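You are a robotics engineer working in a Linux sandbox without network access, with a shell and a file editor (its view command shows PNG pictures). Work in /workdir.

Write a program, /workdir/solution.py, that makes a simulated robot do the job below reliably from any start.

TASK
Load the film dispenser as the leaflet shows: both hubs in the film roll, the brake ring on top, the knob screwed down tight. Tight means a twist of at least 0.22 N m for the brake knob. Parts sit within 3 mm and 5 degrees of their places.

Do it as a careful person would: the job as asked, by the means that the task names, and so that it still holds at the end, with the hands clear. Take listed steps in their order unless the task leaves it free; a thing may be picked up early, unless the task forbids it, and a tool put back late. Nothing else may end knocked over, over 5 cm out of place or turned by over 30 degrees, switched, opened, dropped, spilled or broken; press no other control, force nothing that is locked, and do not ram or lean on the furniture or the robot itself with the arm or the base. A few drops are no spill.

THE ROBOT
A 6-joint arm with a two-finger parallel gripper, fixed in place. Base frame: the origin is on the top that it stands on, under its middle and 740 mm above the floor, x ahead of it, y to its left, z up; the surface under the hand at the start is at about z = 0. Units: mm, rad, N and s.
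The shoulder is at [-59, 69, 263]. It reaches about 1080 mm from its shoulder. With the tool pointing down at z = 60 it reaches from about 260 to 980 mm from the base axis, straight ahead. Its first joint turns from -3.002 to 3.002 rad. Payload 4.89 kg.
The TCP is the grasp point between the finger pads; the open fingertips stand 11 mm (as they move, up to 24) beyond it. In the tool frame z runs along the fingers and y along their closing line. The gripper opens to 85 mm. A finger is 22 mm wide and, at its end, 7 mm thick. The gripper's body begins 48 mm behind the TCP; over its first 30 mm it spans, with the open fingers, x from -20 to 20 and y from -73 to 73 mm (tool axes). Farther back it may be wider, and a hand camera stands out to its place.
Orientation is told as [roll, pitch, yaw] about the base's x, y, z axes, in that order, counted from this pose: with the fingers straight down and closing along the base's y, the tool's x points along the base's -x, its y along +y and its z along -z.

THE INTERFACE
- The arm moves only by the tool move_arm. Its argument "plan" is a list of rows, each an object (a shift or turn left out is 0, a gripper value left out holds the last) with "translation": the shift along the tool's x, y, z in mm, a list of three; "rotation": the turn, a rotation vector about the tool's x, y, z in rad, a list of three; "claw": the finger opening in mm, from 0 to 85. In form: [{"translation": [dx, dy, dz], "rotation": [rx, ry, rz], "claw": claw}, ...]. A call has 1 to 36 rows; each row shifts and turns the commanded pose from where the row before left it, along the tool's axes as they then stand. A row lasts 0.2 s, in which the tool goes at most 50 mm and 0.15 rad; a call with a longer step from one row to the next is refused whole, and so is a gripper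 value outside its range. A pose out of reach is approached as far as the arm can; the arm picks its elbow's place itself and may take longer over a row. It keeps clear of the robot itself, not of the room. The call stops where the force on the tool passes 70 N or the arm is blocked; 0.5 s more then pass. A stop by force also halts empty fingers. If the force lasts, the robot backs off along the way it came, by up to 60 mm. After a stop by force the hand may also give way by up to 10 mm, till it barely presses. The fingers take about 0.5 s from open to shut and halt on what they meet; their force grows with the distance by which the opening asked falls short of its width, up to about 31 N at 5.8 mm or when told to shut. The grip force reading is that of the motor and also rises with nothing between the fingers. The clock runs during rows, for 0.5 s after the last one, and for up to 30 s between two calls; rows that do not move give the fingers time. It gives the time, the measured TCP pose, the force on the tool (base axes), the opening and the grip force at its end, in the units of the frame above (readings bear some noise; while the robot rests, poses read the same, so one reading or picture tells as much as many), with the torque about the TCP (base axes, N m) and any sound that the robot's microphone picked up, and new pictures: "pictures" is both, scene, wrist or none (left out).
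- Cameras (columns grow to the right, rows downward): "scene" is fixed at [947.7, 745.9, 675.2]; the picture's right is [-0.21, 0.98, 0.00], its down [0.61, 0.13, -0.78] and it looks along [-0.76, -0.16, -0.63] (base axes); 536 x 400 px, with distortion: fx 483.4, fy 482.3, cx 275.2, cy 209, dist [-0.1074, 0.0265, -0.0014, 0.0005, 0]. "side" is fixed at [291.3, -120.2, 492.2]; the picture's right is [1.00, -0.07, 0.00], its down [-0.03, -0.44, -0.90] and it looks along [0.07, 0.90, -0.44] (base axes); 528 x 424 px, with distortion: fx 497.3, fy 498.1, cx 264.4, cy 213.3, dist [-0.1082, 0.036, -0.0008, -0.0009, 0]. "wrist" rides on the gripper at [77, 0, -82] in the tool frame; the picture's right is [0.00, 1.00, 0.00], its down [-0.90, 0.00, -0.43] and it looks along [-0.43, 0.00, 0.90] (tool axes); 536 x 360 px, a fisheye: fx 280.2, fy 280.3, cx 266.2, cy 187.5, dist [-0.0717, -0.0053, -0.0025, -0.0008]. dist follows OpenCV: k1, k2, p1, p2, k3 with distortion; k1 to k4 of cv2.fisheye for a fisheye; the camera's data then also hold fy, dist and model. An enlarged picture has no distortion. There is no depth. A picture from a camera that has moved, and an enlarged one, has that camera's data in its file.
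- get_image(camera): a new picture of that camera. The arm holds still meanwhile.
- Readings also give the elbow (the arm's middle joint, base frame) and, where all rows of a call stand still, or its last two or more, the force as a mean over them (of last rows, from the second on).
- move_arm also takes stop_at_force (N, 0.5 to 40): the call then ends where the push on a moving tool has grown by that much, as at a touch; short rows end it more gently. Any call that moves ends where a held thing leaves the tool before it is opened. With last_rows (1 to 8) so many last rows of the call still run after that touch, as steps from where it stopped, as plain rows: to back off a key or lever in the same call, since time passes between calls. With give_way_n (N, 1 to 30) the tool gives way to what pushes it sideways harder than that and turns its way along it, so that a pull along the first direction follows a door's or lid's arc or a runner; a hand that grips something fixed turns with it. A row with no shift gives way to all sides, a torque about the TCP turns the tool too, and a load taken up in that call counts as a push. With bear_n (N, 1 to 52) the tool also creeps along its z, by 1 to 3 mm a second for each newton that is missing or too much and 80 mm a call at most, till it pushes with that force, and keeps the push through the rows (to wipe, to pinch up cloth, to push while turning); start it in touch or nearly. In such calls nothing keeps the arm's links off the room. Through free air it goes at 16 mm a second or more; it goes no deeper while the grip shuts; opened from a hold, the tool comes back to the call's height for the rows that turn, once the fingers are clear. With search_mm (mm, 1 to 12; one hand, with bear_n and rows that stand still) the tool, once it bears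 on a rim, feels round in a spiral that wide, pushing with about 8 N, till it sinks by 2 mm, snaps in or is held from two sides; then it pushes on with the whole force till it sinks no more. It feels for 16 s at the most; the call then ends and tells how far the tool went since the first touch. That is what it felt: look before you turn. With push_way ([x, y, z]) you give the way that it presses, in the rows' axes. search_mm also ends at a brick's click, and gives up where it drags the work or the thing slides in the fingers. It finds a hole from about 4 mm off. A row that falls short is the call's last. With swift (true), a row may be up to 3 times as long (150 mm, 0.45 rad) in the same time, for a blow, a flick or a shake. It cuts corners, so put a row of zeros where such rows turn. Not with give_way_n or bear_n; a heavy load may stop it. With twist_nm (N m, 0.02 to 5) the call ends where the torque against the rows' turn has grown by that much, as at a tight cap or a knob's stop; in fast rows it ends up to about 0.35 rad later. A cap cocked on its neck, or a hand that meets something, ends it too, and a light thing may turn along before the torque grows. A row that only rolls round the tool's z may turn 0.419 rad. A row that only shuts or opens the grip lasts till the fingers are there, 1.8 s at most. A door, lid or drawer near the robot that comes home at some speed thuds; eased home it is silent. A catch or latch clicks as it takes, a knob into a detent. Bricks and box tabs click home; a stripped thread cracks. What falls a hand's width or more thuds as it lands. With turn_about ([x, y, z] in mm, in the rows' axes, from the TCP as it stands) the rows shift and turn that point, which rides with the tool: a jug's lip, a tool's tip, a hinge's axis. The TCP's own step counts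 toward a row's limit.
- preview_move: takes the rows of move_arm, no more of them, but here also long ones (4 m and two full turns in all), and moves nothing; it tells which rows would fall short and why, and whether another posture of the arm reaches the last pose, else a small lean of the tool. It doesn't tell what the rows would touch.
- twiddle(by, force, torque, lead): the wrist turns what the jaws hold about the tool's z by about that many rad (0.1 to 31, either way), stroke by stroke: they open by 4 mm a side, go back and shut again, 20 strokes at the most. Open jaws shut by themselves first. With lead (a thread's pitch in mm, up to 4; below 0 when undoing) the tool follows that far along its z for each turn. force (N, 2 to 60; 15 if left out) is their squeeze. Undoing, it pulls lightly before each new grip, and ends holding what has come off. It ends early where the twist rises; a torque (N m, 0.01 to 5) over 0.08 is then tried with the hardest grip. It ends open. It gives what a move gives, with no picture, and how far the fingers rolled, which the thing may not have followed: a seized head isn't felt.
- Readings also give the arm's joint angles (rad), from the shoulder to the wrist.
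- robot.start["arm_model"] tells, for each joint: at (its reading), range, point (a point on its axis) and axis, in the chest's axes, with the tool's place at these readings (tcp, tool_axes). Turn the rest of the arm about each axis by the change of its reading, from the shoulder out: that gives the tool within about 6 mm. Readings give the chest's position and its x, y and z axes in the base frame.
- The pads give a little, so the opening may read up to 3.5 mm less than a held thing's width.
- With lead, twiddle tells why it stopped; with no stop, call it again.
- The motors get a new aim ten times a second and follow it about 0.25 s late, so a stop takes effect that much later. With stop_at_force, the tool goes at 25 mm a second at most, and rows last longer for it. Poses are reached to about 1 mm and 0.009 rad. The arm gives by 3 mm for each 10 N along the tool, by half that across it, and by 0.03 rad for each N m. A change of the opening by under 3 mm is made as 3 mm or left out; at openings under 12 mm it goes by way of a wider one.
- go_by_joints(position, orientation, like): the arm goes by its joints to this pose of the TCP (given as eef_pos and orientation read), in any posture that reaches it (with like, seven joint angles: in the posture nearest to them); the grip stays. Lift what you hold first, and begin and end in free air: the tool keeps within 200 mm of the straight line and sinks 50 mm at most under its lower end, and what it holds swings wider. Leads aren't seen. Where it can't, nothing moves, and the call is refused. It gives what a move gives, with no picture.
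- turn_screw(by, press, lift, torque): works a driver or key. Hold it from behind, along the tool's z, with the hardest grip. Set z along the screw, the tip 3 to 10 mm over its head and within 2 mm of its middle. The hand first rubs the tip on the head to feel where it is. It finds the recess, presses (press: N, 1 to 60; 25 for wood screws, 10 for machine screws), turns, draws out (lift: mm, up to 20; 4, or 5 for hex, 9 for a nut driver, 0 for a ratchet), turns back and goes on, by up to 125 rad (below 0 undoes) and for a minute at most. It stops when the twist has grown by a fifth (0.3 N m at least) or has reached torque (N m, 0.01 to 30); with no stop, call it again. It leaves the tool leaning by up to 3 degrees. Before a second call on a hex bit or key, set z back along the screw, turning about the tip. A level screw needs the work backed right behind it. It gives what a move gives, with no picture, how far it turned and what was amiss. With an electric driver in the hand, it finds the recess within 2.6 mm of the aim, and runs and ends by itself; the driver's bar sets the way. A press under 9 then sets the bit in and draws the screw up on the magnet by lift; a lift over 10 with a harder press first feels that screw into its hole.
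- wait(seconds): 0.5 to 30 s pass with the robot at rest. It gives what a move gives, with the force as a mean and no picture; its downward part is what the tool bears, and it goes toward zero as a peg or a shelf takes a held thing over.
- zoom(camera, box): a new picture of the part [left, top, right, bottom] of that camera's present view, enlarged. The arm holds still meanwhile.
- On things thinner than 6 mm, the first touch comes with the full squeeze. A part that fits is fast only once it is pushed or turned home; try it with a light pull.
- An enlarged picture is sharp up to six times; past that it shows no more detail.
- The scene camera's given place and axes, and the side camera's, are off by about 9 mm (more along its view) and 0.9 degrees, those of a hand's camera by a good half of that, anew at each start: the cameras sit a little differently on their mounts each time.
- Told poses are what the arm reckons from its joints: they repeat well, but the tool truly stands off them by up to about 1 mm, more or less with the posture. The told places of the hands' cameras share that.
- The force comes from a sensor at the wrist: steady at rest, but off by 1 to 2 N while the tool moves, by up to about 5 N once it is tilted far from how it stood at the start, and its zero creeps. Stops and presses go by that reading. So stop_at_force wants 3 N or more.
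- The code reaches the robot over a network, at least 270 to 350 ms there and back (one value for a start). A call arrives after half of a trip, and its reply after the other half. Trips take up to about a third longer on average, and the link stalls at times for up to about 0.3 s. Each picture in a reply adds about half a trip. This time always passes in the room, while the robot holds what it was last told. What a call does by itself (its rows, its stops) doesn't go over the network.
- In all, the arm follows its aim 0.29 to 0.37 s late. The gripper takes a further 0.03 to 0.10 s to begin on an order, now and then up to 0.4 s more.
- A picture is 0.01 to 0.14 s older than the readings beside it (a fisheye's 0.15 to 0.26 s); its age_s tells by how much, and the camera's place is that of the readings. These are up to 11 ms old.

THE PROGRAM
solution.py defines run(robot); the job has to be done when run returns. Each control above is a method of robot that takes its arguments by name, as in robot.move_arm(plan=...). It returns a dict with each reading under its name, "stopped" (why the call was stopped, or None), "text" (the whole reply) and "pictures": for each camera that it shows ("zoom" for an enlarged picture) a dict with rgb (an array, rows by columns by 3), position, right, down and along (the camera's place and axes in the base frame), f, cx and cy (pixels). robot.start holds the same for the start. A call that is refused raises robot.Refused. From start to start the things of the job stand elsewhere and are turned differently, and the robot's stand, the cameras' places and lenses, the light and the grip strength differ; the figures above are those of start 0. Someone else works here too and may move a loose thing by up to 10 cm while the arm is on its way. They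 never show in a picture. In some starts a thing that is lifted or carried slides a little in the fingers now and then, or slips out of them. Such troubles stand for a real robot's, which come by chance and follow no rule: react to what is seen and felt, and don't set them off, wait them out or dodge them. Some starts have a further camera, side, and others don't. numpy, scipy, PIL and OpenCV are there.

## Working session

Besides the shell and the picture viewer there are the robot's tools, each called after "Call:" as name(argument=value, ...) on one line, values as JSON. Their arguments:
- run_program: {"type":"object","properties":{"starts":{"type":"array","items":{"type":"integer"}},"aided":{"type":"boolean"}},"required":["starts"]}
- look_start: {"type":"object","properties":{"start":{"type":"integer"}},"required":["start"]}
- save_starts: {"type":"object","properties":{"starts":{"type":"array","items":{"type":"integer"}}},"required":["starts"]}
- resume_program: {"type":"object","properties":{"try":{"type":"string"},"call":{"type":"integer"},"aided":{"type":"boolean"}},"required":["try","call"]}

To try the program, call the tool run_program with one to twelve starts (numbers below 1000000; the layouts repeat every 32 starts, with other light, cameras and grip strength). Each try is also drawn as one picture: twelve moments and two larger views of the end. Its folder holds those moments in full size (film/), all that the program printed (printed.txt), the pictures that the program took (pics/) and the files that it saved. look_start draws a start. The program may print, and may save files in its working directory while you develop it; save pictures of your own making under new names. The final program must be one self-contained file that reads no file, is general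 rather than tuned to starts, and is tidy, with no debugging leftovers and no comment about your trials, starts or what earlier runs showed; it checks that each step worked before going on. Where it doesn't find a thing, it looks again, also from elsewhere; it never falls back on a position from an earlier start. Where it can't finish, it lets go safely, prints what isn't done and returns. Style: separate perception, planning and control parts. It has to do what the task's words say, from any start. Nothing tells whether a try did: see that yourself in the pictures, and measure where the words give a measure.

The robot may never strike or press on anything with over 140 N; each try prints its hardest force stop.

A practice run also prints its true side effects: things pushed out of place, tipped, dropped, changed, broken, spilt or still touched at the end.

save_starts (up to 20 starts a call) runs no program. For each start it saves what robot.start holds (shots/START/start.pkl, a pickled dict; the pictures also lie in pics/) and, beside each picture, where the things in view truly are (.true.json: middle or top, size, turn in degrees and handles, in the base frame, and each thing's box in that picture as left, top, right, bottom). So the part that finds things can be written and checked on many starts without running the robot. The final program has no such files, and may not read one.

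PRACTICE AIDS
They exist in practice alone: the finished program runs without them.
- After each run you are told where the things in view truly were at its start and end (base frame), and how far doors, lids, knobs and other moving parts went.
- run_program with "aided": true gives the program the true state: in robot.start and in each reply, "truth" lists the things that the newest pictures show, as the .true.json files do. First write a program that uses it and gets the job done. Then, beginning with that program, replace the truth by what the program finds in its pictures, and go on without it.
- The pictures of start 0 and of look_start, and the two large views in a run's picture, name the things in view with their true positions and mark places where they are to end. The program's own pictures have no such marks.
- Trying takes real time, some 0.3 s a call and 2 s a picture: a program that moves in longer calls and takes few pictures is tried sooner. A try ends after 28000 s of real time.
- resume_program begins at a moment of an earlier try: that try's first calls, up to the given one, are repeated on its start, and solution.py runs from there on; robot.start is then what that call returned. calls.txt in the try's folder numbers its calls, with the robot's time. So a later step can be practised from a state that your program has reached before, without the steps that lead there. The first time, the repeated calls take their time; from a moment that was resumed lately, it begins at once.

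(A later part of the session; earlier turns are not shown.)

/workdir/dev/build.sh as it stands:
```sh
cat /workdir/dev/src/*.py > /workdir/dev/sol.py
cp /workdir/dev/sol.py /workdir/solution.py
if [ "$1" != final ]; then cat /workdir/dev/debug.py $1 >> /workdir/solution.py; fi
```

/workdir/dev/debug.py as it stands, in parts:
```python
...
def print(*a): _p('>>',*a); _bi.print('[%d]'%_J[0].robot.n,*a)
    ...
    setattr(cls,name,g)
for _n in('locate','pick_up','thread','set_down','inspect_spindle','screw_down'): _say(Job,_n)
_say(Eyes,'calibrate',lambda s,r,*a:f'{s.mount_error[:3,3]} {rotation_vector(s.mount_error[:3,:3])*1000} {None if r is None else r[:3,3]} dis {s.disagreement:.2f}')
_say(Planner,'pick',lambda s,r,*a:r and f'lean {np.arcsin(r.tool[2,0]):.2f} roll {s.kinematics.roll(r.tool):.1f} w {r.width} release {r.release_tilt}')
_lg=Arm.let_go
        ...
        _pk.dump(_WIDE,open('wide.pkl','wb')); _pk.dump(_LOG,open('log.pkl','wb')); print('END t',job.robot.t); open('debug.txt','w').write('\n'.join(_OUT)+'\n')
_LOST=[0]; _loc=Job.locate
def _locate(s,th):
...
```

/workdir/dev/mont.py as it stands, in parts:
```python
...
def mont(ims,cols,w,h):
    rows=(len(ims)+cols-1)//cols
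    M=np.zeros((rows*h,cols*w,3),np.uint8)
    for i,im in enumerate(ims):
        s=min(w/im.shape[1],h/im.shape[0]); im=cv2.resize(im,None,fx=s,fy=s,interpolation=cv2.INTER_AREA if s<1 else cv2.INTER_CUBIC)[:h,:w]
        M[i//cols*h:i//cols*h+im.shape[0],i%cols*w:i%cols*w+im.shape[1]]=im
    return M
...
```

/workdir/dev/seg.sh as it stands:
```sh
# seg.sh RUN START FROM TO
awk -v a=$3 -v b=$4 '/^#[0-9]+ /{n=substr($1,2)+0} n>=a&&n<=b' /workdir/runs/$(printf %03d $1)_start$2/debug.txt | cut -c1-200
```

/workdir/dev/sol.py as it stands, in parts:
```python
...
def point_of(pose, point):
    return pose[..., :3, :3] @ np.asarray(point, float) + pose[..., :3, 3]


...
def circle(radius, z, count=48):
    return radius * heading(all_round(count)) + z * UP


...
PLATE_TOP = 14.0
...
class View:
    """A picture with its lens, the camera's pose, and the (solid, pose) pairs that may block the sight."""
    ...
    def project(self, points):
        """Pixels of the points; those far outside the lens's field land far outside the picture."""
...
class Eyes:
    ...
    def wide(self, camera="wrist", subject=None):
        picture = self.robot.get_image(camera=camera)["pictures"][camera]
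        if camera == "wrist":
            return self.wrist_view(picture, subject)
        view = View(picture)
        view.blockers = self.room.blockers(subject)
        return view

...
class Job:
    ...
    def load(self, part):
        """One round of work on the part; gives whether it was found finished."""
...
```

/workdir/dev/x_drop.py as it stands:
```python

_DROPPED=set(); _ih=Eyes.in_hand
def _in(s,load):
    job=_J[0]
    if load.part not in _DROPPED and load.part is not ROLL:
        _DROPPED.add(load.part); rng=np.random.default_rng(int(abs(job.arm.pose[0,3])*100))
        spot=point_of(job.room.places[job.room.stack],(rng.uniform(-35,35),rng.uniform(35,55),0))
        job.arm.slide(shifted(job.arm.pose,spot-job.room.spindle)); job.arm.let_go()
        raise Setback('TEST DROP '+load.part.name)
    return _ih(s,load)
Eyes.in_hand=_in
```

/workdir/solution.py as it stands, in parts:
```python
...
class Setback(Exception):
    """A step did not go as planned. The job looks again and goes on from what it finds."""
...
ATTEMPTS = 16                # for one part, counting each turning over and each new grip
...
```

```bash
cd /workdir && ls runs | tail -8; for s in 32 40 45 51 54 62; do echo == $s; cat runs/016_start$s/printed.txt | cut -c1-120 | head -30; done; cat dev/spots.py dev/mont.py
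```

```text
015_start4
015_start6
016_start32
016_start40
016_start45
016_start51
016_start54
016_start62
== 32
[55] Setback: the black hub was not where it had been seen.
[67] Setback: the black hub left the fingers.
[98] Setback: TEST DROP black hub.
[185] Setback: the black hub is nowhere to be seen.
[275] Setback: the black hub is nowhere to be seen.
[366] GAVE UP
[366] END t 526.2
== 40
[56] Setback: TEST DROP black hub.
[153] Setback: the black hub is nowhere to be seen.
[253] Setback: the black hub is nowhere to be seen.
[355] GAVE UP
[355] END t 527.7
== 45
[52] Setback: the film dispenser was not where it had been seen.
[59] Setback: TEST DROP black hub.
[147] Setback: TEST DROP orange hub.
[242] Setback: TEST DROP brake ring.
[269] Setback: the brake ring is nowhere to be seen.
[295] Setback: the brake ring is nowhere to be seen.
[321] GAVE UP
[321] END t 532.2
== 51
[54] Setback: TEST DROP black hub.
[156] Setback: the black hub left the fingers.
[319] Setback: the black hub was not where it had been seen.
[416] Setback: the orange hub left the fingers.
[479] Setback: the orange hub left the fingers.
[506] Setback: the orange hub left the fingers.
[529] Setback: the orange hub left the fingers.
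[555] Setback: the orange hub left the fingers.
[628] Setback: TEST DROP orange hub.
[647] Setback: the orange hub left the fingers.
[750] Setback: TEST DROP brake ring.
[781] Setback: the brake ring is nowhere to be seen.
[811] Setback: the brake ring is nowhere to be seen.
[841] GAVE UP
[841] END t 1324.0
== 54
[57] Setback: TEST DROP black hub.
[145] Setback: the black hub is nowhere to be seen.
[246] Setback: the black hub is nowhere to be seen.
[359] Setback: the black hub was not where it had been seen.
[373] Setback: the black hub was not where it had been seen.
[466] GAVE UP
[466] END t 667.9
== 62
[59] Setback: TEST DROP black hub.
[166] Setback: the black hub is nowhere to be seen.
[273] Setback: the black hub is nowhere to be seen.
[370] GAVE UP
[370] END t 563.5
from vl import *
import json,re,collections,os
from PIL import Image
LF=pickle.load(open('dev/leaf.pkl','rb')); R=collections.defaultdict(list); ims=[]
for d in sorted(sum([glob.glob(f'runs/{int(r):03d}_*') for r in sys.argv[2:]],[])):
    s=int(d.split('start')[1]); r=f'{int(d[5:8])}.{s}'; L=getlog(r); done=set()
    for f in sorted(glob.glob(d+'/pics/*_wrist.png'))[1:]:
        c=int(os.path.basename(f)[:3]); pic=json.load(open(f[:-3]+'json')); key=tuple(np.round(np.array(pic['position'])/5))
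        e=next((e for e in L if e['call']>c),None)
        if e is None or key in done or length(point_of(e['tool'],WRIST_CAMERA)-pic['position'])>5: continue
        done.add(key); pic['rgb']=np.array(Image.open(f).convert('RGB'))
        for th in PARTS[e['n']:]:
            if sys.argv[1] not in th.name: continue
            T=e['truth'].get({'film roll':'stretch film roll'}.get(th.name,th.name))
            if T is None or T['foot_top_z'][0]>16: continue
            v=view_of(dict(e,name=th.name,pic=pic,vpose=View(pic).told@np.linalg.inv(View(e['pic']).told)@e['vpose']))
            v.blockers+=[(Convex(STAND[0].corners()),np.eye(4)),(Convex(LEAFLET_CARD.corners()),LF[s%32]@LEAFLET_FACE)]
            P=np.array(T['centre'])
            if share_in_sight(th,frame(origin=P-th.middle),v)<.75: continue
            sp=colour_spots(th,v); sp=sp[BENCH.distance(apply(np.linalg.inv(LF[s%32]),sp))<0]
            i=np.nonzero(length((sp-P)[:,:2])<45)[0]; k=int(min(i[0],8)) if len(i) else 9; R[th.name].append(k)
            if k>1:
                im=pic['rgb'][:,:,::-1].copy()
                for j,q in enumerate(v.project(sp[:4]) if len(sp) else []): cv2.putText(im,str(j),tuple(q.astype(int)),0,.6,(255,0,255),2)
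                cv2.circle(im,tuple(v.project(P)[0].astype(int)),40,(0,255,0)); cv2.putText(im,f'{r}#{c} {th.name} {k}',(5,22),0,.7,(0,255,255),2); ims.append(im)
for k in R: print(k,sorted(collections.Counter(R[k]).items()))
if ims: cv2.imwrite('dev/a.png',mont(ims[::max(1,len(ims)//12)][:12],4,470,316))
import pickle,sys,cv2,numpy as np
def mont(ims,cols,w,h):
    rows=(len(ims)+cols-1)//cols
    M=np.zeros((rows*h,cols*w,3),np.uint8)
    for i,im in enumerate(ims):
        s=min(w/im.shape[1],h/im.shape[0]); im=cv2.resize(im,None,fx=s,fy=s,interpolation=cv2.INTER_AREA if s<1 else cv2.INTER_CUBIC)[:h,:w]
        M[i//cols*h:i//cols*h+im.shape[0],i%cols*w:i%cols*w+im.shape[1]]=im
    return M
if __name__=='__main__':
    cam=sys.argv[1]; ims=[]
    for s in map(int,sys.argv[2:]):
        d=pickle.load(open(f'shots/{s}/start.pkl','rb'))
        if cam not in d['pictures']: continue
        im=d['pictures'][cam]['rgb'][:,:,::-1].copy()
        cv2.putText(im,str(s),(5,25),0,0.9,(0,255,255),2); ims.append(im)
    cv2.imwrite(f'dev/m_{cam}.png',mont(ims,4,500,375))
```

```bash
cd /workdir && bash dev/seg.sh 16 40 55 100 | cut -c1-150 | grep -v '^#' | head -30; echo; bash dev/seg.sh 16 45 241 269 | cut -c1-150| grep -v '^#'
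```

```text
let_go foot 169.0
>> Setback: TEST DROP black hub.
INSPECT_SPINDLE black hub
 confirm film dispenser log 14 m 0.84 [ 271.4 -416.8 -0.5] t0.0 moved [-0.3 -1. -0.5] ERR [-0.1 -0.7 -0.2] tilt 0 0.2s
 on_spindle black hub log 16 m 0.13 None true [231.0, -437.0, 30.0] tilt 0 0.6s
LOCATE black hub
spots wrist 11 []
spots scene 12 [[472.0, -22.0, 5.0], [220.0, 362.0, 5.0], [142.0, 332.0, 5.0]]
spots wrist 13 []
 examine black hub log 17 m 0.23 None true [231.0, -437.0, 30.0] tilt 0 0.8s
spots wrist 14 [[280.0, 368.0, 5.0], [178.0, -154.0, 5.0]]
 examine black hub log 18 m 0.39 None true [231.0, -437.0, 30.0] tilt 0 1.0s
 examine black hub log 19 m 0.44 None true [231.0, -437.0, 30.0] tilt 0 1.1s
 examine black hub log 20 m 0.00 None true [231.0, -437.0, 30.0] tilt 0 0.6s
spots side 15 [[496.0, -160.0, 5.0], [586.0, -274.0, 5.0], [-224.0, -382.0, 5.0]]
spots wrist 16 []
 examine black hub log 21 m 0.00 None true [231.0, -437.0, 30.0] tilt 0 0.5s
spots wrist 17 [[442.0, -754.0, 5.0], [232.0, 38.0, 5.0], [214.0, -46.0, 5.0]]
 examine black hub log 22 m 0.00 None true [231.0, -437.0, 30.0] tilt 0 0.6s
 examine black hub log 23 m 0.00 None true [231.0, -437.0, 30.0] tilt 0 0.4s
 examine black hub log 24 m 0.00 None true [231.0, -437.0, 30.0] tilt 0 0.5s
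 examine black hub log 25 m 0.15 None true [231.0, -437.0, 30.0] tilt 0 0.8s
spots wrist 18 [[220.0, -820.0, 5.0], [-2.0, -376.0, 5.0], [-86.0, 266.0, 5.0]]
 examine black hub log 26 m 0.00 None true [231.0, -437.0, 30.0] tilt 0 0.5s
 examine black hub log 27 m 0.00 None true [231.0, -437.0, 30.0] tilt 0 0.5s
 examine black hub log 28 m 0.54 None true [231.0, -437.0, 30.0] tilt 0 0.8s
 examine black hub log 29 m 0.44 None true [231.0, -437.0, 30.0] tilt 0 0.9s
spots wrist 19 [[-158.0, -580.0, 5.0], [88.0, 320.0, 5.0], [280.0, 302.0, 5.0]]
 examine black hub log 30 m 0.27 None true [231.0, -437.0, 30.0] tilt 0 0.7s
 examine black hub log 31 m 0.43 None true [231.0, -437.0, 30.0] tilt 0 0.8s

let_go foot 47.8
>> Setback: TEST DROP brake ring.
INSPECT_SPINDLE brake ring
 confirm film dispenser log 56 m 0.82 [521.2 799.6 -0.1] t0.0 moved [ 0. -0.4 -0.1] ERR [-0.4 -0.7 0.3] tilt 0 0.3s
 on_spindle brake ring log 58 m 0.18 None true [544.0, 755.0, 19.0] tilt 0 0.6s
LOCATE brake ring
spots wrist 14 []
spots scene 15 []
spots side 16 []
spots wrist 17 []
 examine brake ring log 59 m 0.29 None true [544.0, 755.0, 19.0] tilt 0 0.9s
spots wrist 18 []
 examine brake ring log 60 m 0.58 None true [544.0, 755.0, 19.0] tilt 0 0.8s
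spots scene 19 []
spots side 20 []
spots wrist 21 []
 examine brake ring log 61 m 0.59 None true [544.0, 755.0, 19.0] tilt 0 0.7s
spots wrist 22 []
 examine brake ring log 62 m 0.48 None true [544.0, 755.0, 19.0] tilt 0 0.7s
>> Setback: the brake ring is nowhere to be seen.
INSPECT_SPINDLE brake ring
```

```bash
cd /workdir && cat > dev/vw.py <<'E'
import sys,pickle,glob; sys.path.insert(0,'dev')
from sol import *
from mont import mont
ims=[]
for a in sys.argv[1:]:
    r,_,ii=a.partition(':'); rr,_,s=r.partition('.')
    W=pickle.load(open(f'runs/{int(rr):03d}_start{s}/wide.pkl','rb'))
    for i in map(int,ii.split(',')):
        e=W[i]; im=e['pic']['rgb'][:,:,::-1].copy(); v=View(e['pic'])
        T=e['truth'].get({'film roll':'stretch film roll'}.get(e['name'],e['name']))
        if T: cv2.circle(im,tuple(v.project(np.array(T['centre']))[0].astype(int)),35,(0,255,0))
        cv2.putText(im,f"{r}:{i} {e['name']}",(5,22),0,.7,(0,255,255),2); ims.append(im)
cv2.imwrite('dev/a.png',mont(ims,3,536,380))
E
python dev/vw.py 16.40:11,16,17,18 16.45:14,17,18,21,22
```

```text
(no output)
```

View /workdir/dev/a.png

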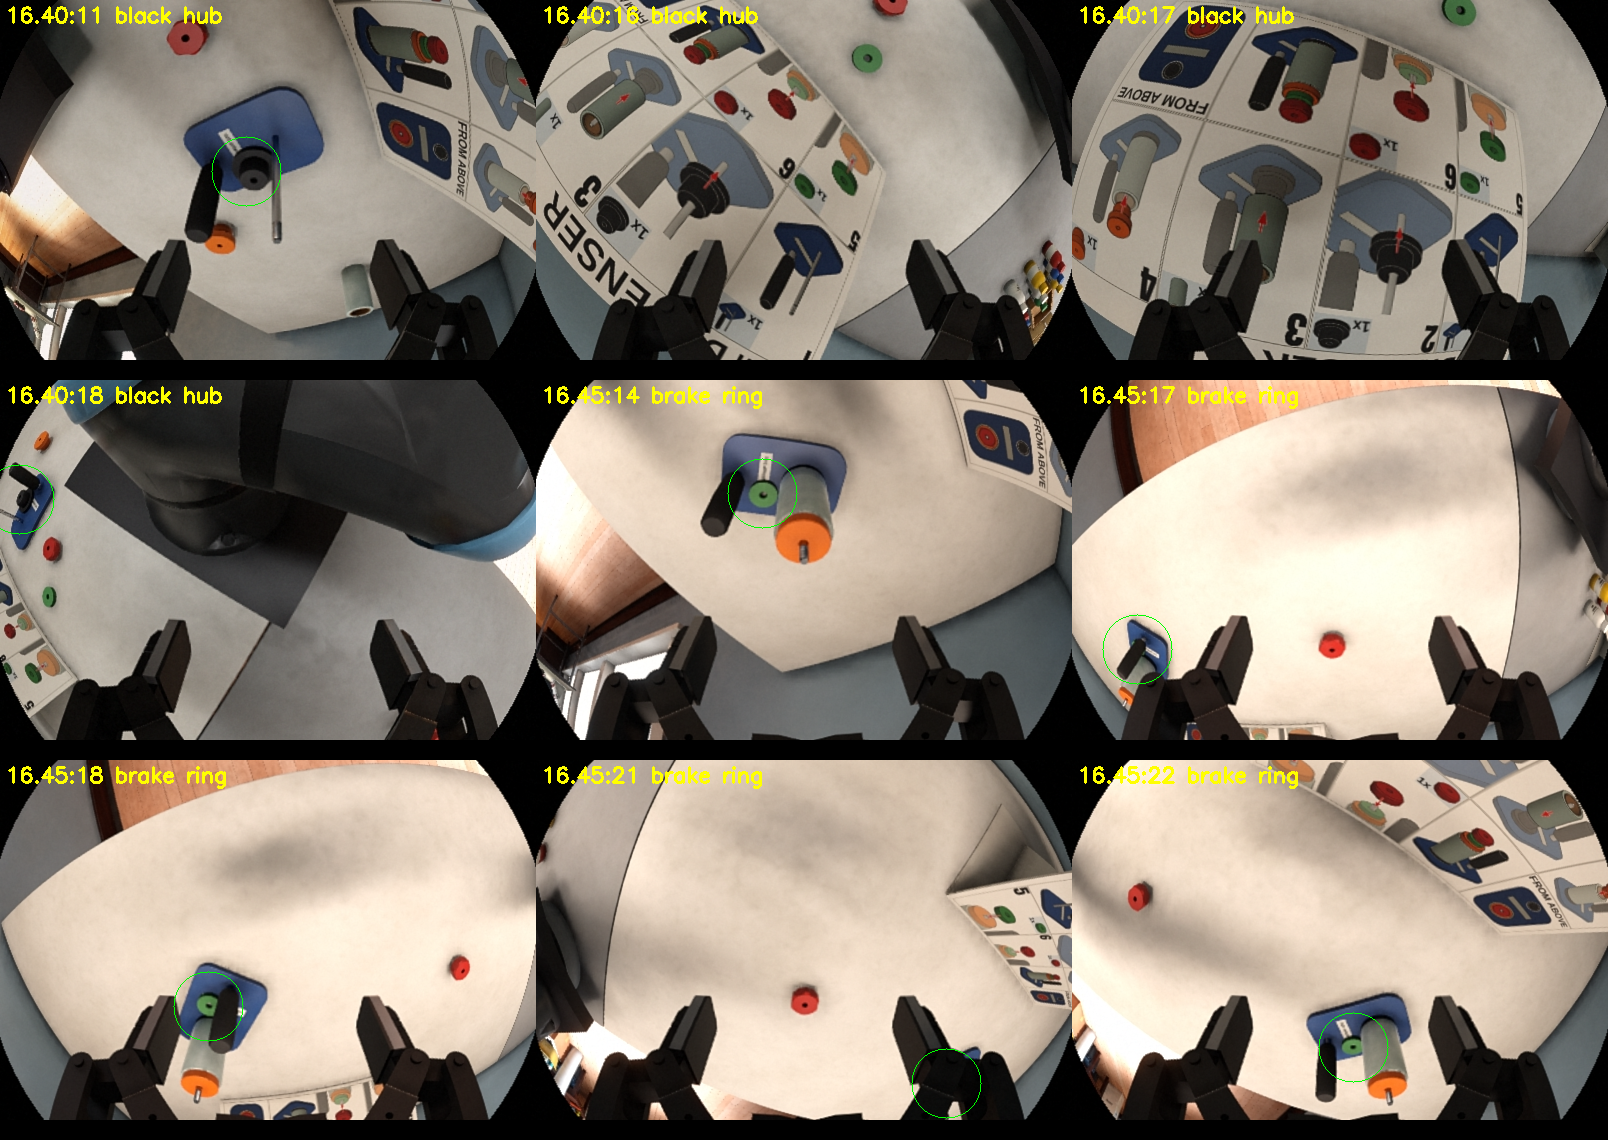

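```bash
cd /workdir && python - <<'E'
import sys; sys.path.insert(0,'dev'); from sub import sub
sub(3,'''    for colour, height in zip(thing.colours, (thing.solids[0].points[:, 2].mean(), thing.points[:, 2].max())):
''','''    heights = max(thing.solids[0].points[:, 2].mean(), PLATE_TOP + 2), thing.points[:, 2].max()
    for colour, height in zip(thing.colours, heights):
''')
sub(6,'''        """(target, wrist roll) for each further look: where it was, where the fixed cameras hint, then all over."""
        if last is not None:
            yield point_of(last, thing.middle), None
        for roll in (-1.5, 1.5):
''','''        """(target, wrist roll) for each further look: where it was, on the plate, where the fixed cameras hint, all over."""
        if last is not None:
            yield point_of(last, thing.middle), None
        for roll in (-1.5, 1.5):
            if self.room.stack in self.room.places:
                yield point_of(self.room.places[self.room.stack], (0, 40, PLATE_TOP)), roll
''')
E
bash dev/build.sh; bash dev/seg.sh 16 54 340 380 | cut -c1-170| grep -v '^#'; bash dev/seg.sh 16 51 395 480 | cut -c1-170
```

```text
spots wrist 59 [[-2.0, 206.0, 5.0], [544.0, 1112.0, 5.0], [202.0, 194.0, 5.0]]
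 examine black hub log 169 m 0.49 None true [290.0, 744.0, 30.0] tilt 0 0.9s
 examine black hub log 170 m 0.00 None true [290.0, 744.0, 30.0] tilt 0 0.5s
 examine black hub log 171 m 0.17 None true [290.0, 744.0, 30.0] tilt 0 0.8s
 examine black hub log 172 m 0.00 None true [290.0, 744.0, 30.0] tilt 0 0.6s
spots wrist 60 [[868.0, 1148.0, 5.0], [646.0, 422.0, 5.0]]
 examine black hub log 173 m 0.00 None true [290.0, 744.0, 30.0] tilt 0 0.6s
 examine black hub log 174 m 0.15 None true [290.0, 744.0, 30.0] tilt 0 1.0s
 examine black hub log 175 m 0.36 None true [290.0, 744.0, 30.0] tilt 0 0.7s
spots wrist 61 [[916.0, 1070.0, 5.0], [178.0, 116.0, 5.0], [802.0, 578.0, 5.0]]
 examine black hub log 176 m 0.00 None true [290.0, 744.0, 30.0] tilt 0 0.6s
 examine black hub log 177 m 0.56 None true [290.0, 744.0, 30.0] tilt 0 0.8s
 examine black hub log 178 m 0.00 None true [290.0, 744.0, 30.0] tilt 0 0.6s
 examine black hub log 179 m 0.63 [781.1 578.6 29.1] t120.8 ERR [ 481.4 -175.2 -9.1] tilt 0 0.7s
>> Setback: the black hub was not where it had been seen.
PICK_UP black hub
 pick lean -0.80 roll -0.2 w 56 release 0.3
 confirm black hub log 180 m 0.22 None true [290.0, 744.0, 30.0] tilt 0 0.1s
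LOCATE black hub
spots wrist 62 [[1042.0, 944.0, 5.0], [844.0, 1148.0, 5.0], [760.0, 566.0, 5.0]]
 examine black hub log 181 m 0.47 None true [290.0, 744.0, 30.0] tilt 0 0.9s
 examine black hub log 182 m 0.52 None true [290.0, 744.0, 30.0] tilt 0 0.8s
 examine black hub log 183 m 0.41 None true [290.0, 744.0, 30.0] tilt 0 1.0s
spots wrist 63 [[838.0, 626.0, 5.0], [220.0, 626.0, 5.0], [34.0, 728.0, 5.0]]
 examine black hub log 184 m 0.62 [816.5 596.1 29.6] t116.1 ERR [ 516.3 -158. -7.4] tilt 0 1.1s
>> Setback: the black hub was not where it had been seen.
PICK_UP black hub
 pick lean -0.72 roll -0.2 w 56 release 0.3
 confirm black hub log 185 m 0.21 None true [290.0, 744.0, 30.0] tilt 0 0.2s
LOCATE black hub
spots wrist 64 [[1030.0, 956.0, 5.0], [850.0, 1148.0, 5.0], [790.0, 590.0, 5.0]]
 examine black hub log 186 m 0.42 None true [290.0, 744.0, 30.0] tilt 0 0.9s
 examine black hub log 187 m 0.41 None true [290.0, 744.0, 30.0] tilt 0 0.8s
 examine black hub log 188 m 0.44 None true [290.0, 744.0, 30.0] tilt 0 0.9s
#395 move 3 t586 [589.9 32.1 126.7] F [0.2, 1.3, -0.4] Tz 0.0 w 55.2
#396 move 6 t588 [588.9 32.4 121.2] F [-0.5, 0.1, 1.3] Tz 0.02 w 55.2 stopped in row 6 FORCE
let_go foot 0.7
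#397 move 1 t589 [588.9 32.4 121.2] F [-0.1, 0.0, 0.7] Tz 0.02 w 73.5
#398 move 4 t591 [589.1 32.4 198.1] F [-0.3, 0.2, 0.4] Tz 0.0 w 73.5
INSPECT_SPINDLE film roll
#399 move 1 t592 [589.2 32.1 197.9] F [-0.7, 0.3, 0.4] Tz 0.0 w 85.2
#401 move 6 t595 [538.6 83.3 267.4] F [0.5, 0.2, 0.2] Tz -0.05 w 85.2
 confirm film dispenser log 154 m 0.91 [589. 32.8 -0. ] t0.1 moved [ 0.4 -0.2 -0. ] ERR [1. 0.4 0.4] tilt 0 0.2s
 on_spindle film roll log 155 m 0.89 [589.3 33.1 24.9] t0.3 off [0.4 0.3 0.9] ERR [1.1 1.2 0.9] tilt 0 0.3s
PICK_UP orange hub
 pick lean -0.00 roll 0.8 w 50 release None
#404 move 1 t598 [538.6 83.3 267.4] F [0.6, 0.0, 0.4] Tz -0.04 w 72.3
#406 move 11 t602 [847. 7.4 197.9] F [-0.3, 0.4, 0.2] Tz 0.0 w 72.3
#408 move 9 t607 [846.6 7.5 99.8] F [-0.7, -0.3, 1.4] Tz 0.01 w 72.3
 confirm orange hub log 156 m 0.98 [846. 6.9 0.7] t0.0 moved [-0.4 0.1 0.7] ERR [1. 0.9 0.7] tilt 0 0.1s
#410 move 1 t609 [845.9 6.9 100.8] F [-0.2, 0.4, 0.9] Tz -0.02 w 72.3
#411 move 11 t612 [846.1 6.9 45.9] F [-0.2, 0.2, 0.6] Tz 0.01 w 72.3
 confirm orange hub log 157 m 0.99 [845.9 7. 0.8] t0.1 moved [-0.1 0.1 0.1] ERR [0.9 1. 0.8] tilt 0 0.2s
#413 move 1 t615 [846.2 6.8 46.1] F [-0.3, 0.4, 0.9] Tz 0.02 w 49.5
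#414 move 3 t616 [845.9 6.9 80.2] F [0.2, 0.3, -0.2] Tz -0.01 w 49.5
THREAD orange hub
#416 move 23 t620 [739.9 3.1 228.6] F [0.2, -0.1, 1.1] Tz 0.0 w 0.0 heard: thud stopped in row 14: the held thing left the tool; the commanded pose is now the measured on
>> Setback: the orange hub left the fingers.
INSPECT_SPINDLE orange hub
#417 move 1 t622 [739.9 3.1 228.6] F [0.1, -0.2, 1.0] Tz 0.01 w 84.9
#419 move 9 t625 [575.6 82. 252.4] F [0.5, -0.3, 0.5] Tz -0.02 w 84.9
 confirm film dispenser log 158 m 0.91 [589. 32.4 -0.3] t0.1 moved [ 0. -0.4 -0.3] ERR [ 1.2 -0. 0.1] tilt 0 0.3s
 on_spindle orange hub log 160 m 0.34 None true [920.0, 115.0, 17.0] tilt 180 0.6s
LOCATE orange hub
spots wrist 59 [[928.0, 116.0, 9.0], [712.0, -454.0, 9.0], [22.0, -472.0, 9.0]]
 examine orange hub log 161 m 0.85 [923.7 114.7 33.9] t179.5 ERR [ 3.9 -0.3 -0.1] tilt 180 0.4s
PICK_UP orange hub
 pick lean -0.53 roll 0.6 w 50 release 1.57
#425 move 1 t630 [575.7 82. 252.3] F [0.7, -0.3, 0.6] Tz -0.04 w 72.0
#427 move 11 t634 [897.3 132.1 201.2] F [0.2, -0.7, 1.3] Tz 0.01 w 72.0
#429 move 11 t640 [897.7 131. 71.1] F [0.7, -0.3, 1.9] Tz -0.02 w 72.0
 confirm orange hub log 162 m 0.86 [920.6 116. 34.8] t179.4 moved [-3.1 1.3 0.9] ERR [0.8 1. 0.8] tilt 180 0.2s
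#431 move 1 t642 [894.3 133. 73.3] F [1.1, -0.5, 1.1] Tz -0.05 w 72.0
#432 move 12 t646 [917.8 118.1 25.2] F [0.3, -0.6, 1.7] Tz 0.01 w 72.0
 confirm orange hub log 163 m 0.92 [920.6 115.8 35.4] t179.7 moved [-0. -0.2 0.6] ERR [0.6 0.9 1.4] tilt 180 0.2s
#434 move 1 t648 [918.1 117.2 25.8] F [1.6, 0.3, 4.1] Tz -0.04 w 50.1
#435 move 3 t650 [918. 117.2 59. ] F [0.4, -0.1, 0.8] Tz -0.04 w 50.1
SET_DOWN orange hub
#437 move 27 t657 [ 508.5 -158. 212.1] F [-0.2, -0.5, 1.1] Tz 0.01 w 50.1
#439 move 13 t664 [ 509.9 -159.1 62.8] F [0.3, -0.2, 1.9] Tz 0.07 w 50.1
#440 move 16 t668 [ 510.1 -158.6 28.9] F [0.5, 0.0, 2.7] Tz 0.07 w 50.1 stopped in row 16 FORCE
let_go foot -75.9
#441 move 1 t670 [ 510.1 -158.5 28.8] F [0.5, 0.3, 2.0] Tz 0.1 w 68.7
#442 move 3 t671 [ 510. -205.4 57.1] F [0.4, 0.4, 1.6] Tz 0.07 w 68.7
#443 wait 0 t673 [ 510. -205.4 56.8] F [0.5, 0.3, 1.5] Tz 0.07 w 68.7
LOCATE orange hub
spots wrist 60 [[508.0, -142.0, 9.0]]
 examine orange hub log 164 m 0.85 [ 510.9 -173.8 14.9] t70.1 ERR [ 1. 0.2 -1.3] tilt 69 0.4s
PICK_UP orange hub
 pick lean -0.18 roll 1.1 w 50 release 0.0
#446 move 1 t677 [ 510. -205.4 56.8] F [0.3, 0.3, 1.6] Tz 0.05 w 71.7
#448 move 15 t681 [ 511.9 -136.2 200. ] F [0.5, 0.5, 0.3] Tz -0.02 w 71.7
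#450 move 9 t687 [ 511. -135.5 93.6] F [-0.3, 0.2, 1.1] Tz 0.01 w 71.7
 confirm orange hub log 165 m 0.97 [ 511.3 -173.9 16. ] t69.1 moved [ 0.4 -0.2 1.1] ERR [ 1.3 -0. 0.1] tilt 69 0.1s
#452 move 1 t688 [ 511.6 -137.2 94.9] F [-0.3, 0.6, 0.3] Tz 0.0 w 71.7
#453 move 11 t692 [ 511. -146. 41.3] F [0.7, -0.1, 0.8] Tz -0.01 w 71.7
 confirm orange hub log 166 m 0.98 [ 511.2 -173.8 16.4] t69.4 moved [-0.1 0.1 0.4] ERR [1.2 0.1 0.3] tilt 69 0.2s
#455 move 1 t694 [ 511.2 -146. 41.6] F [0.1, -0.3, 3.5] Tz -0.03 w 50.1
#456 move 3 t696 [ 510.8 -145.7 75.8] F [0.2, 0.0, -0.1] Tz -0.01 w 49.5
SET_DOWN orange hub
#458 move 12 t700 [ 500.6 -160.3 74.9] F [1.1, 0.3, 2.2] Tz 0.06 w 49.5
#460 move 1 t701 [ 500.2 -159.2 70.3] F [0.8, -0.3, 2.8] Tz 0.08 w 49.5
#461 move 16 t705 [ 499.9 -160.3 35.3] F [0.5, 0.3, 3.6] Tz 0.0 w 49.5 stopped in row 16 FORCE
let_go foot -101.6
#462 move 1 t707 [ 499.6 -159. 35.4] F [0.8, -0.2, 3.0] Tz 0.07 w 67.5
#463 move 3 t708 [ 465.8 -193.2 62.4] F [0.8, 0.0, 2.7] Tz 0.06 w 67.5
#464 wait 0 t710 [ 466. -193.1 62.3] F [0.8, 0.0, 2.5] Tz 0.05 w 67.5
LOCATE orange hub
spots wrist 61 [[520.0, -142.0, 9.0]]
 examine orange hub log 167 m 0.98 [ 510.1 -150.2 -0.1] t0.0 ERR [ 1.1 -0.2 -0.1] tilt 0 0.1s
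PICK_UP orange hub
 pick lean 0.00 roll 0.7 w 50 release None
#467 move 1 t714 [ 466. -193.1 62.2] F [0.9, -0.1, 2.5] Tz 0.07 w 72.9
#469 move 17 t718 [ 510.4 -150. 198.2] F [-0.5, 0.4, 0.7] Tz 0.01 w 72.9
#471 move 9 t724 [ 510.6 -150.1 100.1] F [0.2, 0.1, 1.3] Tz 0.0 w 72.9
 confirm orange hub log 168 m 0.97 [ 510.5 -149.7 0.5] t0.1 moved [0.4 0.5 0.6] ERR [1.5 0.3 0.5] tilt 0 0.1s
#473 move 1 t726 [ 510.6 -150.2 100.2] F [0.4, 0.2, 1.2] Tz 0.02 w 72.9
#474 move 11 t729 [ 510.2 -149.6 45.4] F [0.3, 0.5, 0.4] Tz 0.02 w 72.9
 confirm orange hub log 169 m 0.99 [ 510.3 -150. 0.8] t0.1 moved [-0.3 -0.3 0.2] ERR [1.2 0. 0.8] tilt 0 0.2s
#476 move 1 t731 [ 510.2 -149.7 45.8] F [0.1, 0.2, 0.5] Tz 0.01 w 49.2
#477 move 3 t733 [ 510.2 -149.5 79.8] F [-0.3, 0.5, 0.0] Tz -0.02 w 49.2
THREAD orange hub
#479 move 16 t735 [527.2 -99.2 114. ] F [-0.7, 0.2, 0.2] Tz 0.01 w 0.0 stopped in row 6: the held thing left the tool; the commanded pose is now the measured one
>> Setback: the orange hub left the fingers.
#480 move 5 t737 [527.4 -98.6 207.2] F [-0.2, -0.2, 0.0] Tz 0.0 w 0.0
INSPECT_SPINDLE orange hub
```

```bash
cd /workdir && python - <<'E'
import sys; sys.path.insert(0,'dev'); from sub import sub
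sub(6,'''    """A step did not go as planned. The job looks again and goes on from what it finds."""

''','''    """A step did not go as planned. The job looks again and goes on from what it finds."""


class NotFound(Setback):
    """A whole search has brought nothing."""

''')
sub(6,'''ATTEMPTS = 16                # for one part, counting each turning over and each new grip
''','''ATTEMPTS = 36                # for one part, counting each turning over and each new grip
SEARCHES = 3                 # for one part, if they bring nothing
''')
sub(6,'''        for _ in range(ATTEMPTS):
            try:
                if step(*arguments):
                    return True
            except (Setback, self.robot.Refused) as trouble:
                print(f"Setback: {trouble}.")
        return False
''','''        searches = 0
        for _ in range(ATTEMPTS):
            try:
                if step(*arguments):
                    return True
            except (Setback, self.robot.Refused) as trouble:
                print(f"Setback: {trouble}.")
                searches += isinstance(trouble, NotFound)
            if searches == SEARCHES:
                break
        return False
''')
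sub(6,'raise Setback(f"the {thing.name} is nowhere to be seen")','raise NotFound(f"the {thing.name} is nowhere to be seen")')
sub(6,'raise Setback("the leaflet is nowhere to be seen")','raise NotFound("the leaflet is nowhere to be seen")')
E
python - <<'E'
s=open('/workdir/dev/debug.py').read()
s=s[:s.index('_LOST=[0]')]
s=s.replace("('locate','pick_up','thread','set_down','inspect_spindle','screw_down')","('locate','pick_up','push_clear','thread','set_down','inspect_spindle','screw_down')")
s=s.replace("w {r.width} release","w {r.width} op {r.opening} release")
open('/workdir/dev/debug.py','w').write(s)
E
bash dev/build.sh dev/x_drop.py; python -c "import ast;ast.parse(open('/workdir/solution.py').read())"
```

```text
(no output)
```

Call:
run_program(starts=[32,40,45,54,62,35], aided=true)

```text
start 32: the program ran to its end; ended at 1800 s after 753 calls; force stops 0; side effects: none; picture: runs/017_start32/film.png
truly, at the start (base frame, mm): film dispenser middle [212.0, 590.0, 80.0], turned -112.0 degrees; black hub middle [345.0, 788.0, 16.0], turned -149.0 degrees; stretch film roll middle [442.0, 848.0, 50.0], turned 37.0 degrees; orange hub middle [473.0, 748.0, 17.0], turned 67.0 degrees; brake ring middle [147.0, 445.0, 5.0], turned -84.0 degrees; brake knob middle [244.0, 769.0, 13.0], turned 112.0 degrees; leaflet middle [137.0, 895.0, 133.0], turned 43.0 degrees
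truly, at the end (base frame, mm): film dispenser middle [215.0, 534.0, 80.0], turned -114.0 degrees; black hub middle [190.0, 546.0, 30.0], turned -85.0 degrees; stretch film roll middle [189.0, 546.0, 74.0], turned 151.0 degrees; orange hub middle [190.0, 546.0, 119.0], turned 66.0 degrees; brake ring middle [225.0, 517.0, 19.0], turned -148.0 degrees; brake knob middle [244.0, 769.0, 13.0], turned 112.0 degrees; leaflet middle [137.0, 895.0, 133.0], turned 43.0 degrees
eft the fingers.
[179] Setback: TEST DROP black hub.
[200] Setback: the black hub left the fingers.
[288] Setback: TEST DROP orange hub.
[313] Setback: the orange hub was not where it had been seen.
[400] Setback: TEST DROP brake ring.
[419] Setback: the fingers could not get round the brake ring.
[429] Setback: the fingers could not get round the brake ring.
[439] Setback: the fingers could not get round the brake ring.
[448] Setback: the fingers could not get round the brake ring.
[458] Setback: the fingers could not get round the brake ring.
[468] Setback: the fingers could not get round the brake ring.
[477] Setback: the fingers could not get round the brake ring.
[487] Setback: the fingers could not get round the brake ring.
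[497] Setback: the fingers could not get round the brake ring.
[507] Setback: the fingers could not get round the brake ring.
[517] Setback: the fingers could not get round the brake ring.
[527] Setback: the fingers could not get round the brake ring.
[537] Setback: the fingers could not get round the brake ring.
[547] Setback: the fingers could not get round the brake ring.
[557] Setback: the fingers could not get round the brake ring.
[566] Setback: the fingers could not get round the brake ring.
[576] Setback: the fingers could not get round the brake ring.
[586] Setback: the fingers could not get round the brake ring.
[596] Setback: the fingers could not get round the brake ring.
[606] Setback: the fingers could not get round the brake ring.
[616] Setback: the fingers could not get round the brake ring.
[626] Setback: the fingers could not get round the brake ring.
[636] Setback: the fingers could not get round the brake ring.
[646] Setback: the fingers could not get round the brake ring.
[656] Setback: the fingers could not get round the brake ring.
[665] Setback: the fingers could not get round the brake ring.
[675] Setback: the fingers could not get round the brake ring.
[685] Setback: the fingers could not get round the brake ring.
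[694] Setback: the fingers could not get round the brake ring.
[704] Setback: the fingers could not get round the brake ring.
[714] Setback: the fingers could not get round the brake ring.
[723] Setback: the fingers could not get round the brake ring.
[733] Setback: the fingers could not get round the brake ring.
[743] Setback: the fingers could not get round the brake ring.
[752] Setback: the fingers could not get round the brake ring.
[753] Not done: brake ring, brake knob.
[753] END t 1800.0

start 40: the program ran to its end; ended at 453 s after 277 calls; force stops 0; side effects: none; picture: runs/017_start40/film.png
truly, at the start (base frame, mm): film dispenser middle [244.0, -414.0, 80.0], turned 86.0 degrees; black hub middle [65.0, -314.0, 16.0], turned 92.0 degrees; stretch film roll middle [256.0, -786.0, 50.0], turned -64.0 degrees; orange hub middle [104.0, -535.0, 17.0], turned -108.0 degrees; brake ring middle [334.0, -226.0, 5.0], turned 100.0 degrees; brake knob middle [259.0, -263.0, 13.0], turned 114.0 degrees; leaflet middle [493.0, -314.0, 133.0], turned -95.0 degrees
truly, at the end (base frame, mm): film dispenser middle [244.0, -414.0, 80.0], turned 86.0 degrees; black hub middle [272.0, -417.0, 30.0], turned 128.0 degrees; stretch film roll middle [272.0, -417.0, 74.0], turned -90.0 degrees; orange hub middle [138.0, -190.0, 17.0], turned 136.0 degrees; brake ring middle [334.0, -226.0, 5.0], turned 100.0 degrees; brake knob middle [259.0, -263.0, 13.0], turned 114.0 degrees
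[59] Setback: the black hub left the fingers.
[85] Setback: TEST DROP black hub.
[103] Setback: the fingers could not get round the black hub.
[183] Setback: TEST DROP orange hub.
[253] Setback: the orange hub is nowhere to be seen.
[277] Setback: there is no clear way to the next pose.
[277] Setback: there is no clear way to the next pose.
[277] Setback: there is no clear way to the next pose.
[277] Setback: there is no clear way to the next pose.
[277] Setback: there is no clear way to the next pose.
[277] Setback: there is no clear way to the next pose.
[277] Setback: there is no clear way to the next pose.
[277] Setback: there is no clear way to the next pose.
[277] Setback: there is no clear way to the next pose.
[277] Setback: there is no clear way to the next pose.
[277] Setback: there is no clear way to the next pose.
[277] Setback: there is no clear way to the next pose.
[277] Setback: there is no clear way to the next pose.
[277] Setback: there is no clear way to the next pose.
[277] Setback: there is no clear way to the next pose.
[277] Setback: there is no clear way to the next pose.
[277] Setback: there is no clear way to the next pose.
[277] Setback: there is no clear way to the next pose.
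[277] Setback: there is no clear way to the next pose.
[277] Setback: there is no clear way to the next pose.
[277] Setback: there is no clear way to the next pose.
[277] Setback: there is no clear way to the next pose.
[277] Setback: there is no clear way to the next pose.
[277] Setback: there is no clear way to the next pose.
[277] Setback: there is no clear way to the next pose.
[277] Setback: there is no clear way to the next pose.
[277] Setback: there is no clear way to the next pose.
[277] Setback: there is no clear way to the next pose.
[277] Setback: there is no clear way to the next pose.
[277] Setback: there is no clear way to the next pose.
[277] Setback: there is no clear way to the next pose.
[277] Setback: there is no clear way to the next pose.
[277] Setback: there is no clear way to the next pose.
[277] Setback: there is no clear way to the next pose.
[277] Not done: orange hub, brake ring, brake knob.
[277] END t 453.3

start 45: the program ran to its end; ended at 919 s after 398 calls; force stops 0; side effects: none; picture: runs/017_start45/film.png
truly, at the start (base frame, mm): film dispenser middle [487.0, 711.0, 80.0], turned 176.0 degrees; black hub middle [279.0, 653.0, 16.0], turned -60.0 degrees; stretch film roll middle [367.0, 822.0, 50.0], turned -119.0 degrees; orange hub middle [615.0, 782.0, 17.0], turned 31.0 degrees; brake ring middle [147.0, 537.0, 5.0], turned -150.0 degrees; brake knob middle [213.0, 505.0, 13.0], turned 8.0 degrees; leaflet middle [198.0, 945.0, 133.0], turned 42.0 degrees
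truly, at the end (base frame, mm): film dispenser middle [487.0, 710.0, 80.0], turned 175.0 degrees; black hub middle [489.0, 737.0, 30.0], turned 90.0 degrees; stretch film roll middle [490.0, 738.0, 74.0], turned 178.0 degrees; orange hub middle [489.0, 737.0, 119.0], turned -168.0 degrees; brake ring middle [489.0, 737.0, 141.0], turned -152.0 degrees; brake knob middle [489.0, 737.0, 158.0], turned -120.0 degrees; leaflet middle [198.0, 945.0, 133.0], turned 42.0 degrees
[52] Setback: TEST DROP black hub.
[161] Setback: TEST DROP orange hub.
[236] Setback: TEST DROP brake ring.
[290] Setback: TEST DROP brake knob.
[308] Setback: the fingers could not get round the brake knob.
[316] Setback: the fingers could not get round the brake knob.
[325] Setback: the fingers could not get round the brake knob.
[335] Setback: the fingers could not get round the brake knob.
[347] Setback: the brake knob was not where it had been seen.
[398] The dispenser is loaded and its knob is tight.
[398] END t 917.4

start 54: the program ran to its end; ended at 1579 s after 576 calls; force stops 0; side effects: none; picture: runs/017_start54/film.png
truly, at the start (base frame, mm): film dispenser middle [309.0, 728.0, 80.0], turned 136.0 degrees; black hub middle [231.0, 553.0, 16.0], turned 110.0 degrees; stretch film roll middle [556.0, 773.0, 50.0], turned -1.0 degrees; orange hub middle [435.0, 847.0, 17.0], turned -99.0 degrees; brake ring middle [359.0, 610.0, 5.0], turned 72.0 degrees; brake knob middle [456.0, 678.0, 13.0], turned 78.0 degrees
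truly, at the end (base frame, mm): film dispenser middle [309.0, 728.0, 80.0], turned 136.0 degrees; black hub middle [328.0, 749.0, 30.0], turned 47.0 degrees; stretch film roll middle [329.0, 749.0, 74.0], turned -10.0 degrees; orange hub middle [328.0, 749.0, 119.0], turned 68.0 degrees; brake ring middle [292.0, 720.0, 19.0], turned 60.0 degrees; brake knob middle [456.0, 678.0, 13.0], turned 78.0 degrees; leaflet middle [216.0, 934.0, 133.0], turned 41.0 degrees
[47] Setback: TEST DROP black hub.
[181] Setback: TEST DROP orange hub.
[238] Setback: TEST DROP brake ring.
[257] Setback: the fingers could not get round the brake ring.
[267] Setback: the fingers could not get round the brake ring.
[276] Setback: the fingers could not get round the brake ring.
[285] Setback: the fingers could not get round the brake ring.
[295] Setback: the fingers could not get round the brake ring.
[304] Setback: the fingers could not get round the brake ring.
[313] Setback: the fingers could not get round the brake ring.
[323] Setback: the fingers could not get round the brake ring.
[332] Setback: the fingers could not get round the brake ring.
[342] Setback: the fingers could not get round the brake ring.
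[351] Setback: the fingers could not get round the brake ring.
[361] Setback: the fingers could not get round the brake ring.
[369] Setback: the fingers could not get round the brake ring.
[378] Setback: the fingers could not get round the brake ring.
[388] Setback: the fingers could not get round the brake ring.
[397] Setback: the fingers could not get round the brake ring.
[407] Setback: the fingers could not get round the brake ring.
[416] Setback: the fingers could not get round the brake ring.
[426] Setback: the fingers could not get round the brake ring.
[435] Setback: the fingers could not get round the brake ring.
[444] Setback: the fingers could not get round the brake ring.
[454] Setback: the fingers could not get round the brake ring.
[463] Setback: the fingers could not get round the brake ring.
[473] Setback: the fingers could not get round the brake ring.
[482] Setback: the fingers could not get round the brake ring.
[492] Setback: the fingers could not get round the brake ring.
[501] Setback: the fingers could not get round the brake ring.
[511] Setback: the fingers could not get round the brake ring.
[520] Setback: the fingers could not get round the brake ring.
[529] Setback: the fingers could not get round the brake ring.
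[539] Setback: the fingers could not get round the brake ring.
[547] Setback: the fingers could not get round the brake ring.
[556] Setback: the fingers could not get round the brake ring.
[566] Setback: the fingers could not get round the brake ring.
[575] Setback: the fingers could not get round the brake ring.
[576] Not done: brake ring, brake knob.
[576] END t 1578.8

start 62: the program ran to its end; ended at 1063 s after 536 calls; force stops 0; side effects: none; picture: runs/017_start62/film.png
truly, at the start (base frame, mm): film dispenser middle [178.0, -468.0, 80.0], turned -43.0 degrees; black hub middle [192.0, -269.0, 16.0], turned 120.0 degrees; stretch film roll middle [337.0, -642.0, 50.0], turned -20.0 degrees; orange hub middle [195.0, -760.0, 17.0], turned 68.0 degrees; brake ring middle [362.0, -364.0, 5.0], turned 6.0 degrees; brake knob middle [380.0, -482.0, 13.0], turned -11.0 degrees
truly, at the end (base frame, mm): film dispenser middle [178.0, -468.0, 80.0], turned -43.0 degrees; black hub middle [159.0, -488.0, 30.0], turned 38.0 degrees; stretch film roll middle [159.0, -489.0, 74.0], turned 56.0 degrees; orange hub middle [158.0, -489.0, 119.0], turned -26.0 degrees; brake ring middle [192.0, -448.0, 31.0], turned -120.0 degrees; brake knob middle [405.0, -479.0, 13.0], turned 18.0 degrees; leaflet middle [576.0, -483.0, 133.0], turned -91.0 degrees
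[57] Setback: TEST DROP black hub.
[151] Setback: TEST DROP orange hub.
[166] Setback: the brake knob was not where it had been seen.
[210] Setback: TEST DROP brake ring.
[229] Setback: the fingers could not get round the brake ring.
[238] Setback: the fingers could not get round the brake ring.
[247] Setback: the fingers could not get round the brake ring.
[256] Setback: the fingers could not get round the brake ring.
[265] Setback: the fingers could not get round the brake ring.
[274] Setback: the fingers could not get round the brake ring.
[283] Setback: the fingers could not get round the brake ring.
[292] Setback: the fingers could not get round the brake ring.
[301] Setback: the fingers could not get round the brake ring.
[310] Setback: the fingers could not get round the brake ring.
[319] Setback: the fingers could not get round the brake ring.
[328] Setback: the fingers could not get round the brake ring.
[337] Setback: the fingers could not get round the brake ring.
[346] Setback: the fingers could not get round the brake ring.
[355] Setback: the fingers could not get round the brake ring.
[364] Setback: the fingers could not get round the brake ring.
[373] Setback: the fingers could not get round the brake ring.
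[382] Setback: the fingers could not get round the brake ring.
[391] Setback: the fingers could not get round the brake ring.
[400] Setback: the fingers could not get round the brake ring.
[409] Setback: the fingers could not get round the brake ring.
[418] Setback: the fingers could not get round the brake ring.
[427] Setback: the fingers could not get round the brake ring.
[436] Setback: the fingers could not get round the brake ring.
[445] Setback: the fingers could not get round the brake ring.
[454] Setback: the fingers could not get round the brake ring.
[463] Setback: the fingers could not get round the brake ring.
[472] Setback: the fingers could not get round the brake ring.
[481] Setback: the fingers could not get round the brake ring.
[490] Setback: the fingers could not get round the brake ring.
[499] Setback: the fingers could not get round the brake ring.
[508] Setback: the fingers could not get round the brake ring.
[517] Setback: the fingers could not get round the brake ring.
[526] Setback: the fingers could not get round the brake ring.
[535] Setback: the fingers could not get round the brake ring.
[536] Not done: brake ring, brake knob.
[536] END t 1063.2

start 35: the program ran to its end; ended at 1091 s after 600 calls; force stops 0; side effects: none; picture: runs/017_start35/film.png
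truly, at the start (base frame, mm): film dispenser middle [939.0, 85.0, 80.0], turned -146.0 degrees; black hub middle [502.0, 184.0, 16.0], turned -27.0 degrees; stretch film roll middle [868.0, 366.0, 50.0], turned -33.0 degrees; orange hub middle [788.0, 155.0, 17.0], turned 138.0 degrees; brake ring middle [638.0, 208.0, 5.0], turned -67.0 degrees; brake knob middle [800.0, 257.0, 13.0], turned 84.0 degrees
truly, at the end (base frame, mm): film dispenser middle [939.0, 85.0, 80.0], turned -146.0 degrees; black hub middle [923.0, 107.0, 30.0], turned -163.0 degrees; stretch film roll middle [923.0, 108.0, 74.0], turned 25.0 degrees; orange hub middle [923.0, 108.0, 119.0], turned -36.0 degrees; brake ring middle [924.0, 108.0, 141.0], turned -38.0 degrees; brake knob middle [972.0, 84.0, 27.0], turned 180.0 degrees
Setback: the film roll left the fingers.
[286] Setback: TEST DROP orange hub.
[328] Setback: the orange hub left the fingers.
[392] Setback: the orange hub left the fingers.
[457] Setback: TEST DROP brake ring.
[512] Setback: TEST DROP brake knob.
[522] Setback: the fingers could not get round the brake knob.
[533] Setback: the fingers could not get round the brake knob.
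[535] Setback: the fingers could not get round the brake knob.
[537] Setback: the fingers could not get round the brake knob.
[539] Setback: the fingers could not get round the brake knob.
[541] Setback: the fingers could not get round the brake knob.
[543] Setback: the fingers could not get round the brake knob.
[545] Setback: the fingers could not get round the brake knob.
[547] Setback: the fingers could not get round the brake knob.
[549] Setback: the fingers could not get round the brake knob.
[551] Setback: the fingers could not get round the brake knob.
[553] Setback: the fingers could not get round the brake knob.
[555] Setback: the fingers could not get round the brake knob.
[557] Setback: the fingers could not get round the brake knob.
[559] Setback: the fingers could not get round the brake knob.
[561] Setback: the fingers could not get round the brake knob.
[563] Setback: the fingers could not get round the brake knob.
[565] Setback: the fingers could not get round the brake knob.
[567] Setback: the fingers could not get round the brake knob.
[569] Setback: the fingers could not get round the brake knob.
[571] Setback: the fingers could not get round the brake knob.
[573] Setback: the fingers could not get round the brake knob.
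[575] Setback: the fingers could not get round the brake knob.
[577] Setback: the fingers could not get round the brake knob.
[579] Setback: the fingers could not get round the brake knob.
[581] Setback: the fingers could not get round the brake knob.
[583] Setback: the fingers could not get round the brake knob.
[585] Setback: the fingers could not get round the brake knob.
[587] Setback: the fingers could not get round the brake knob.
[589] Setback: the fingers could not get round the brake knob.
[591] Setback: the fingers could not get round the brake knob.
[593] Setback: the fingers could not get round the brake knob.
[595] Setback: the fingers could not get round the brake knob.
[597] Setback: the fingers could not get round the brake knob.
[599] Setback: the fingers could not get round the brake knob.
[600] Not done: brake knob.
[600] END t 1091.0
```

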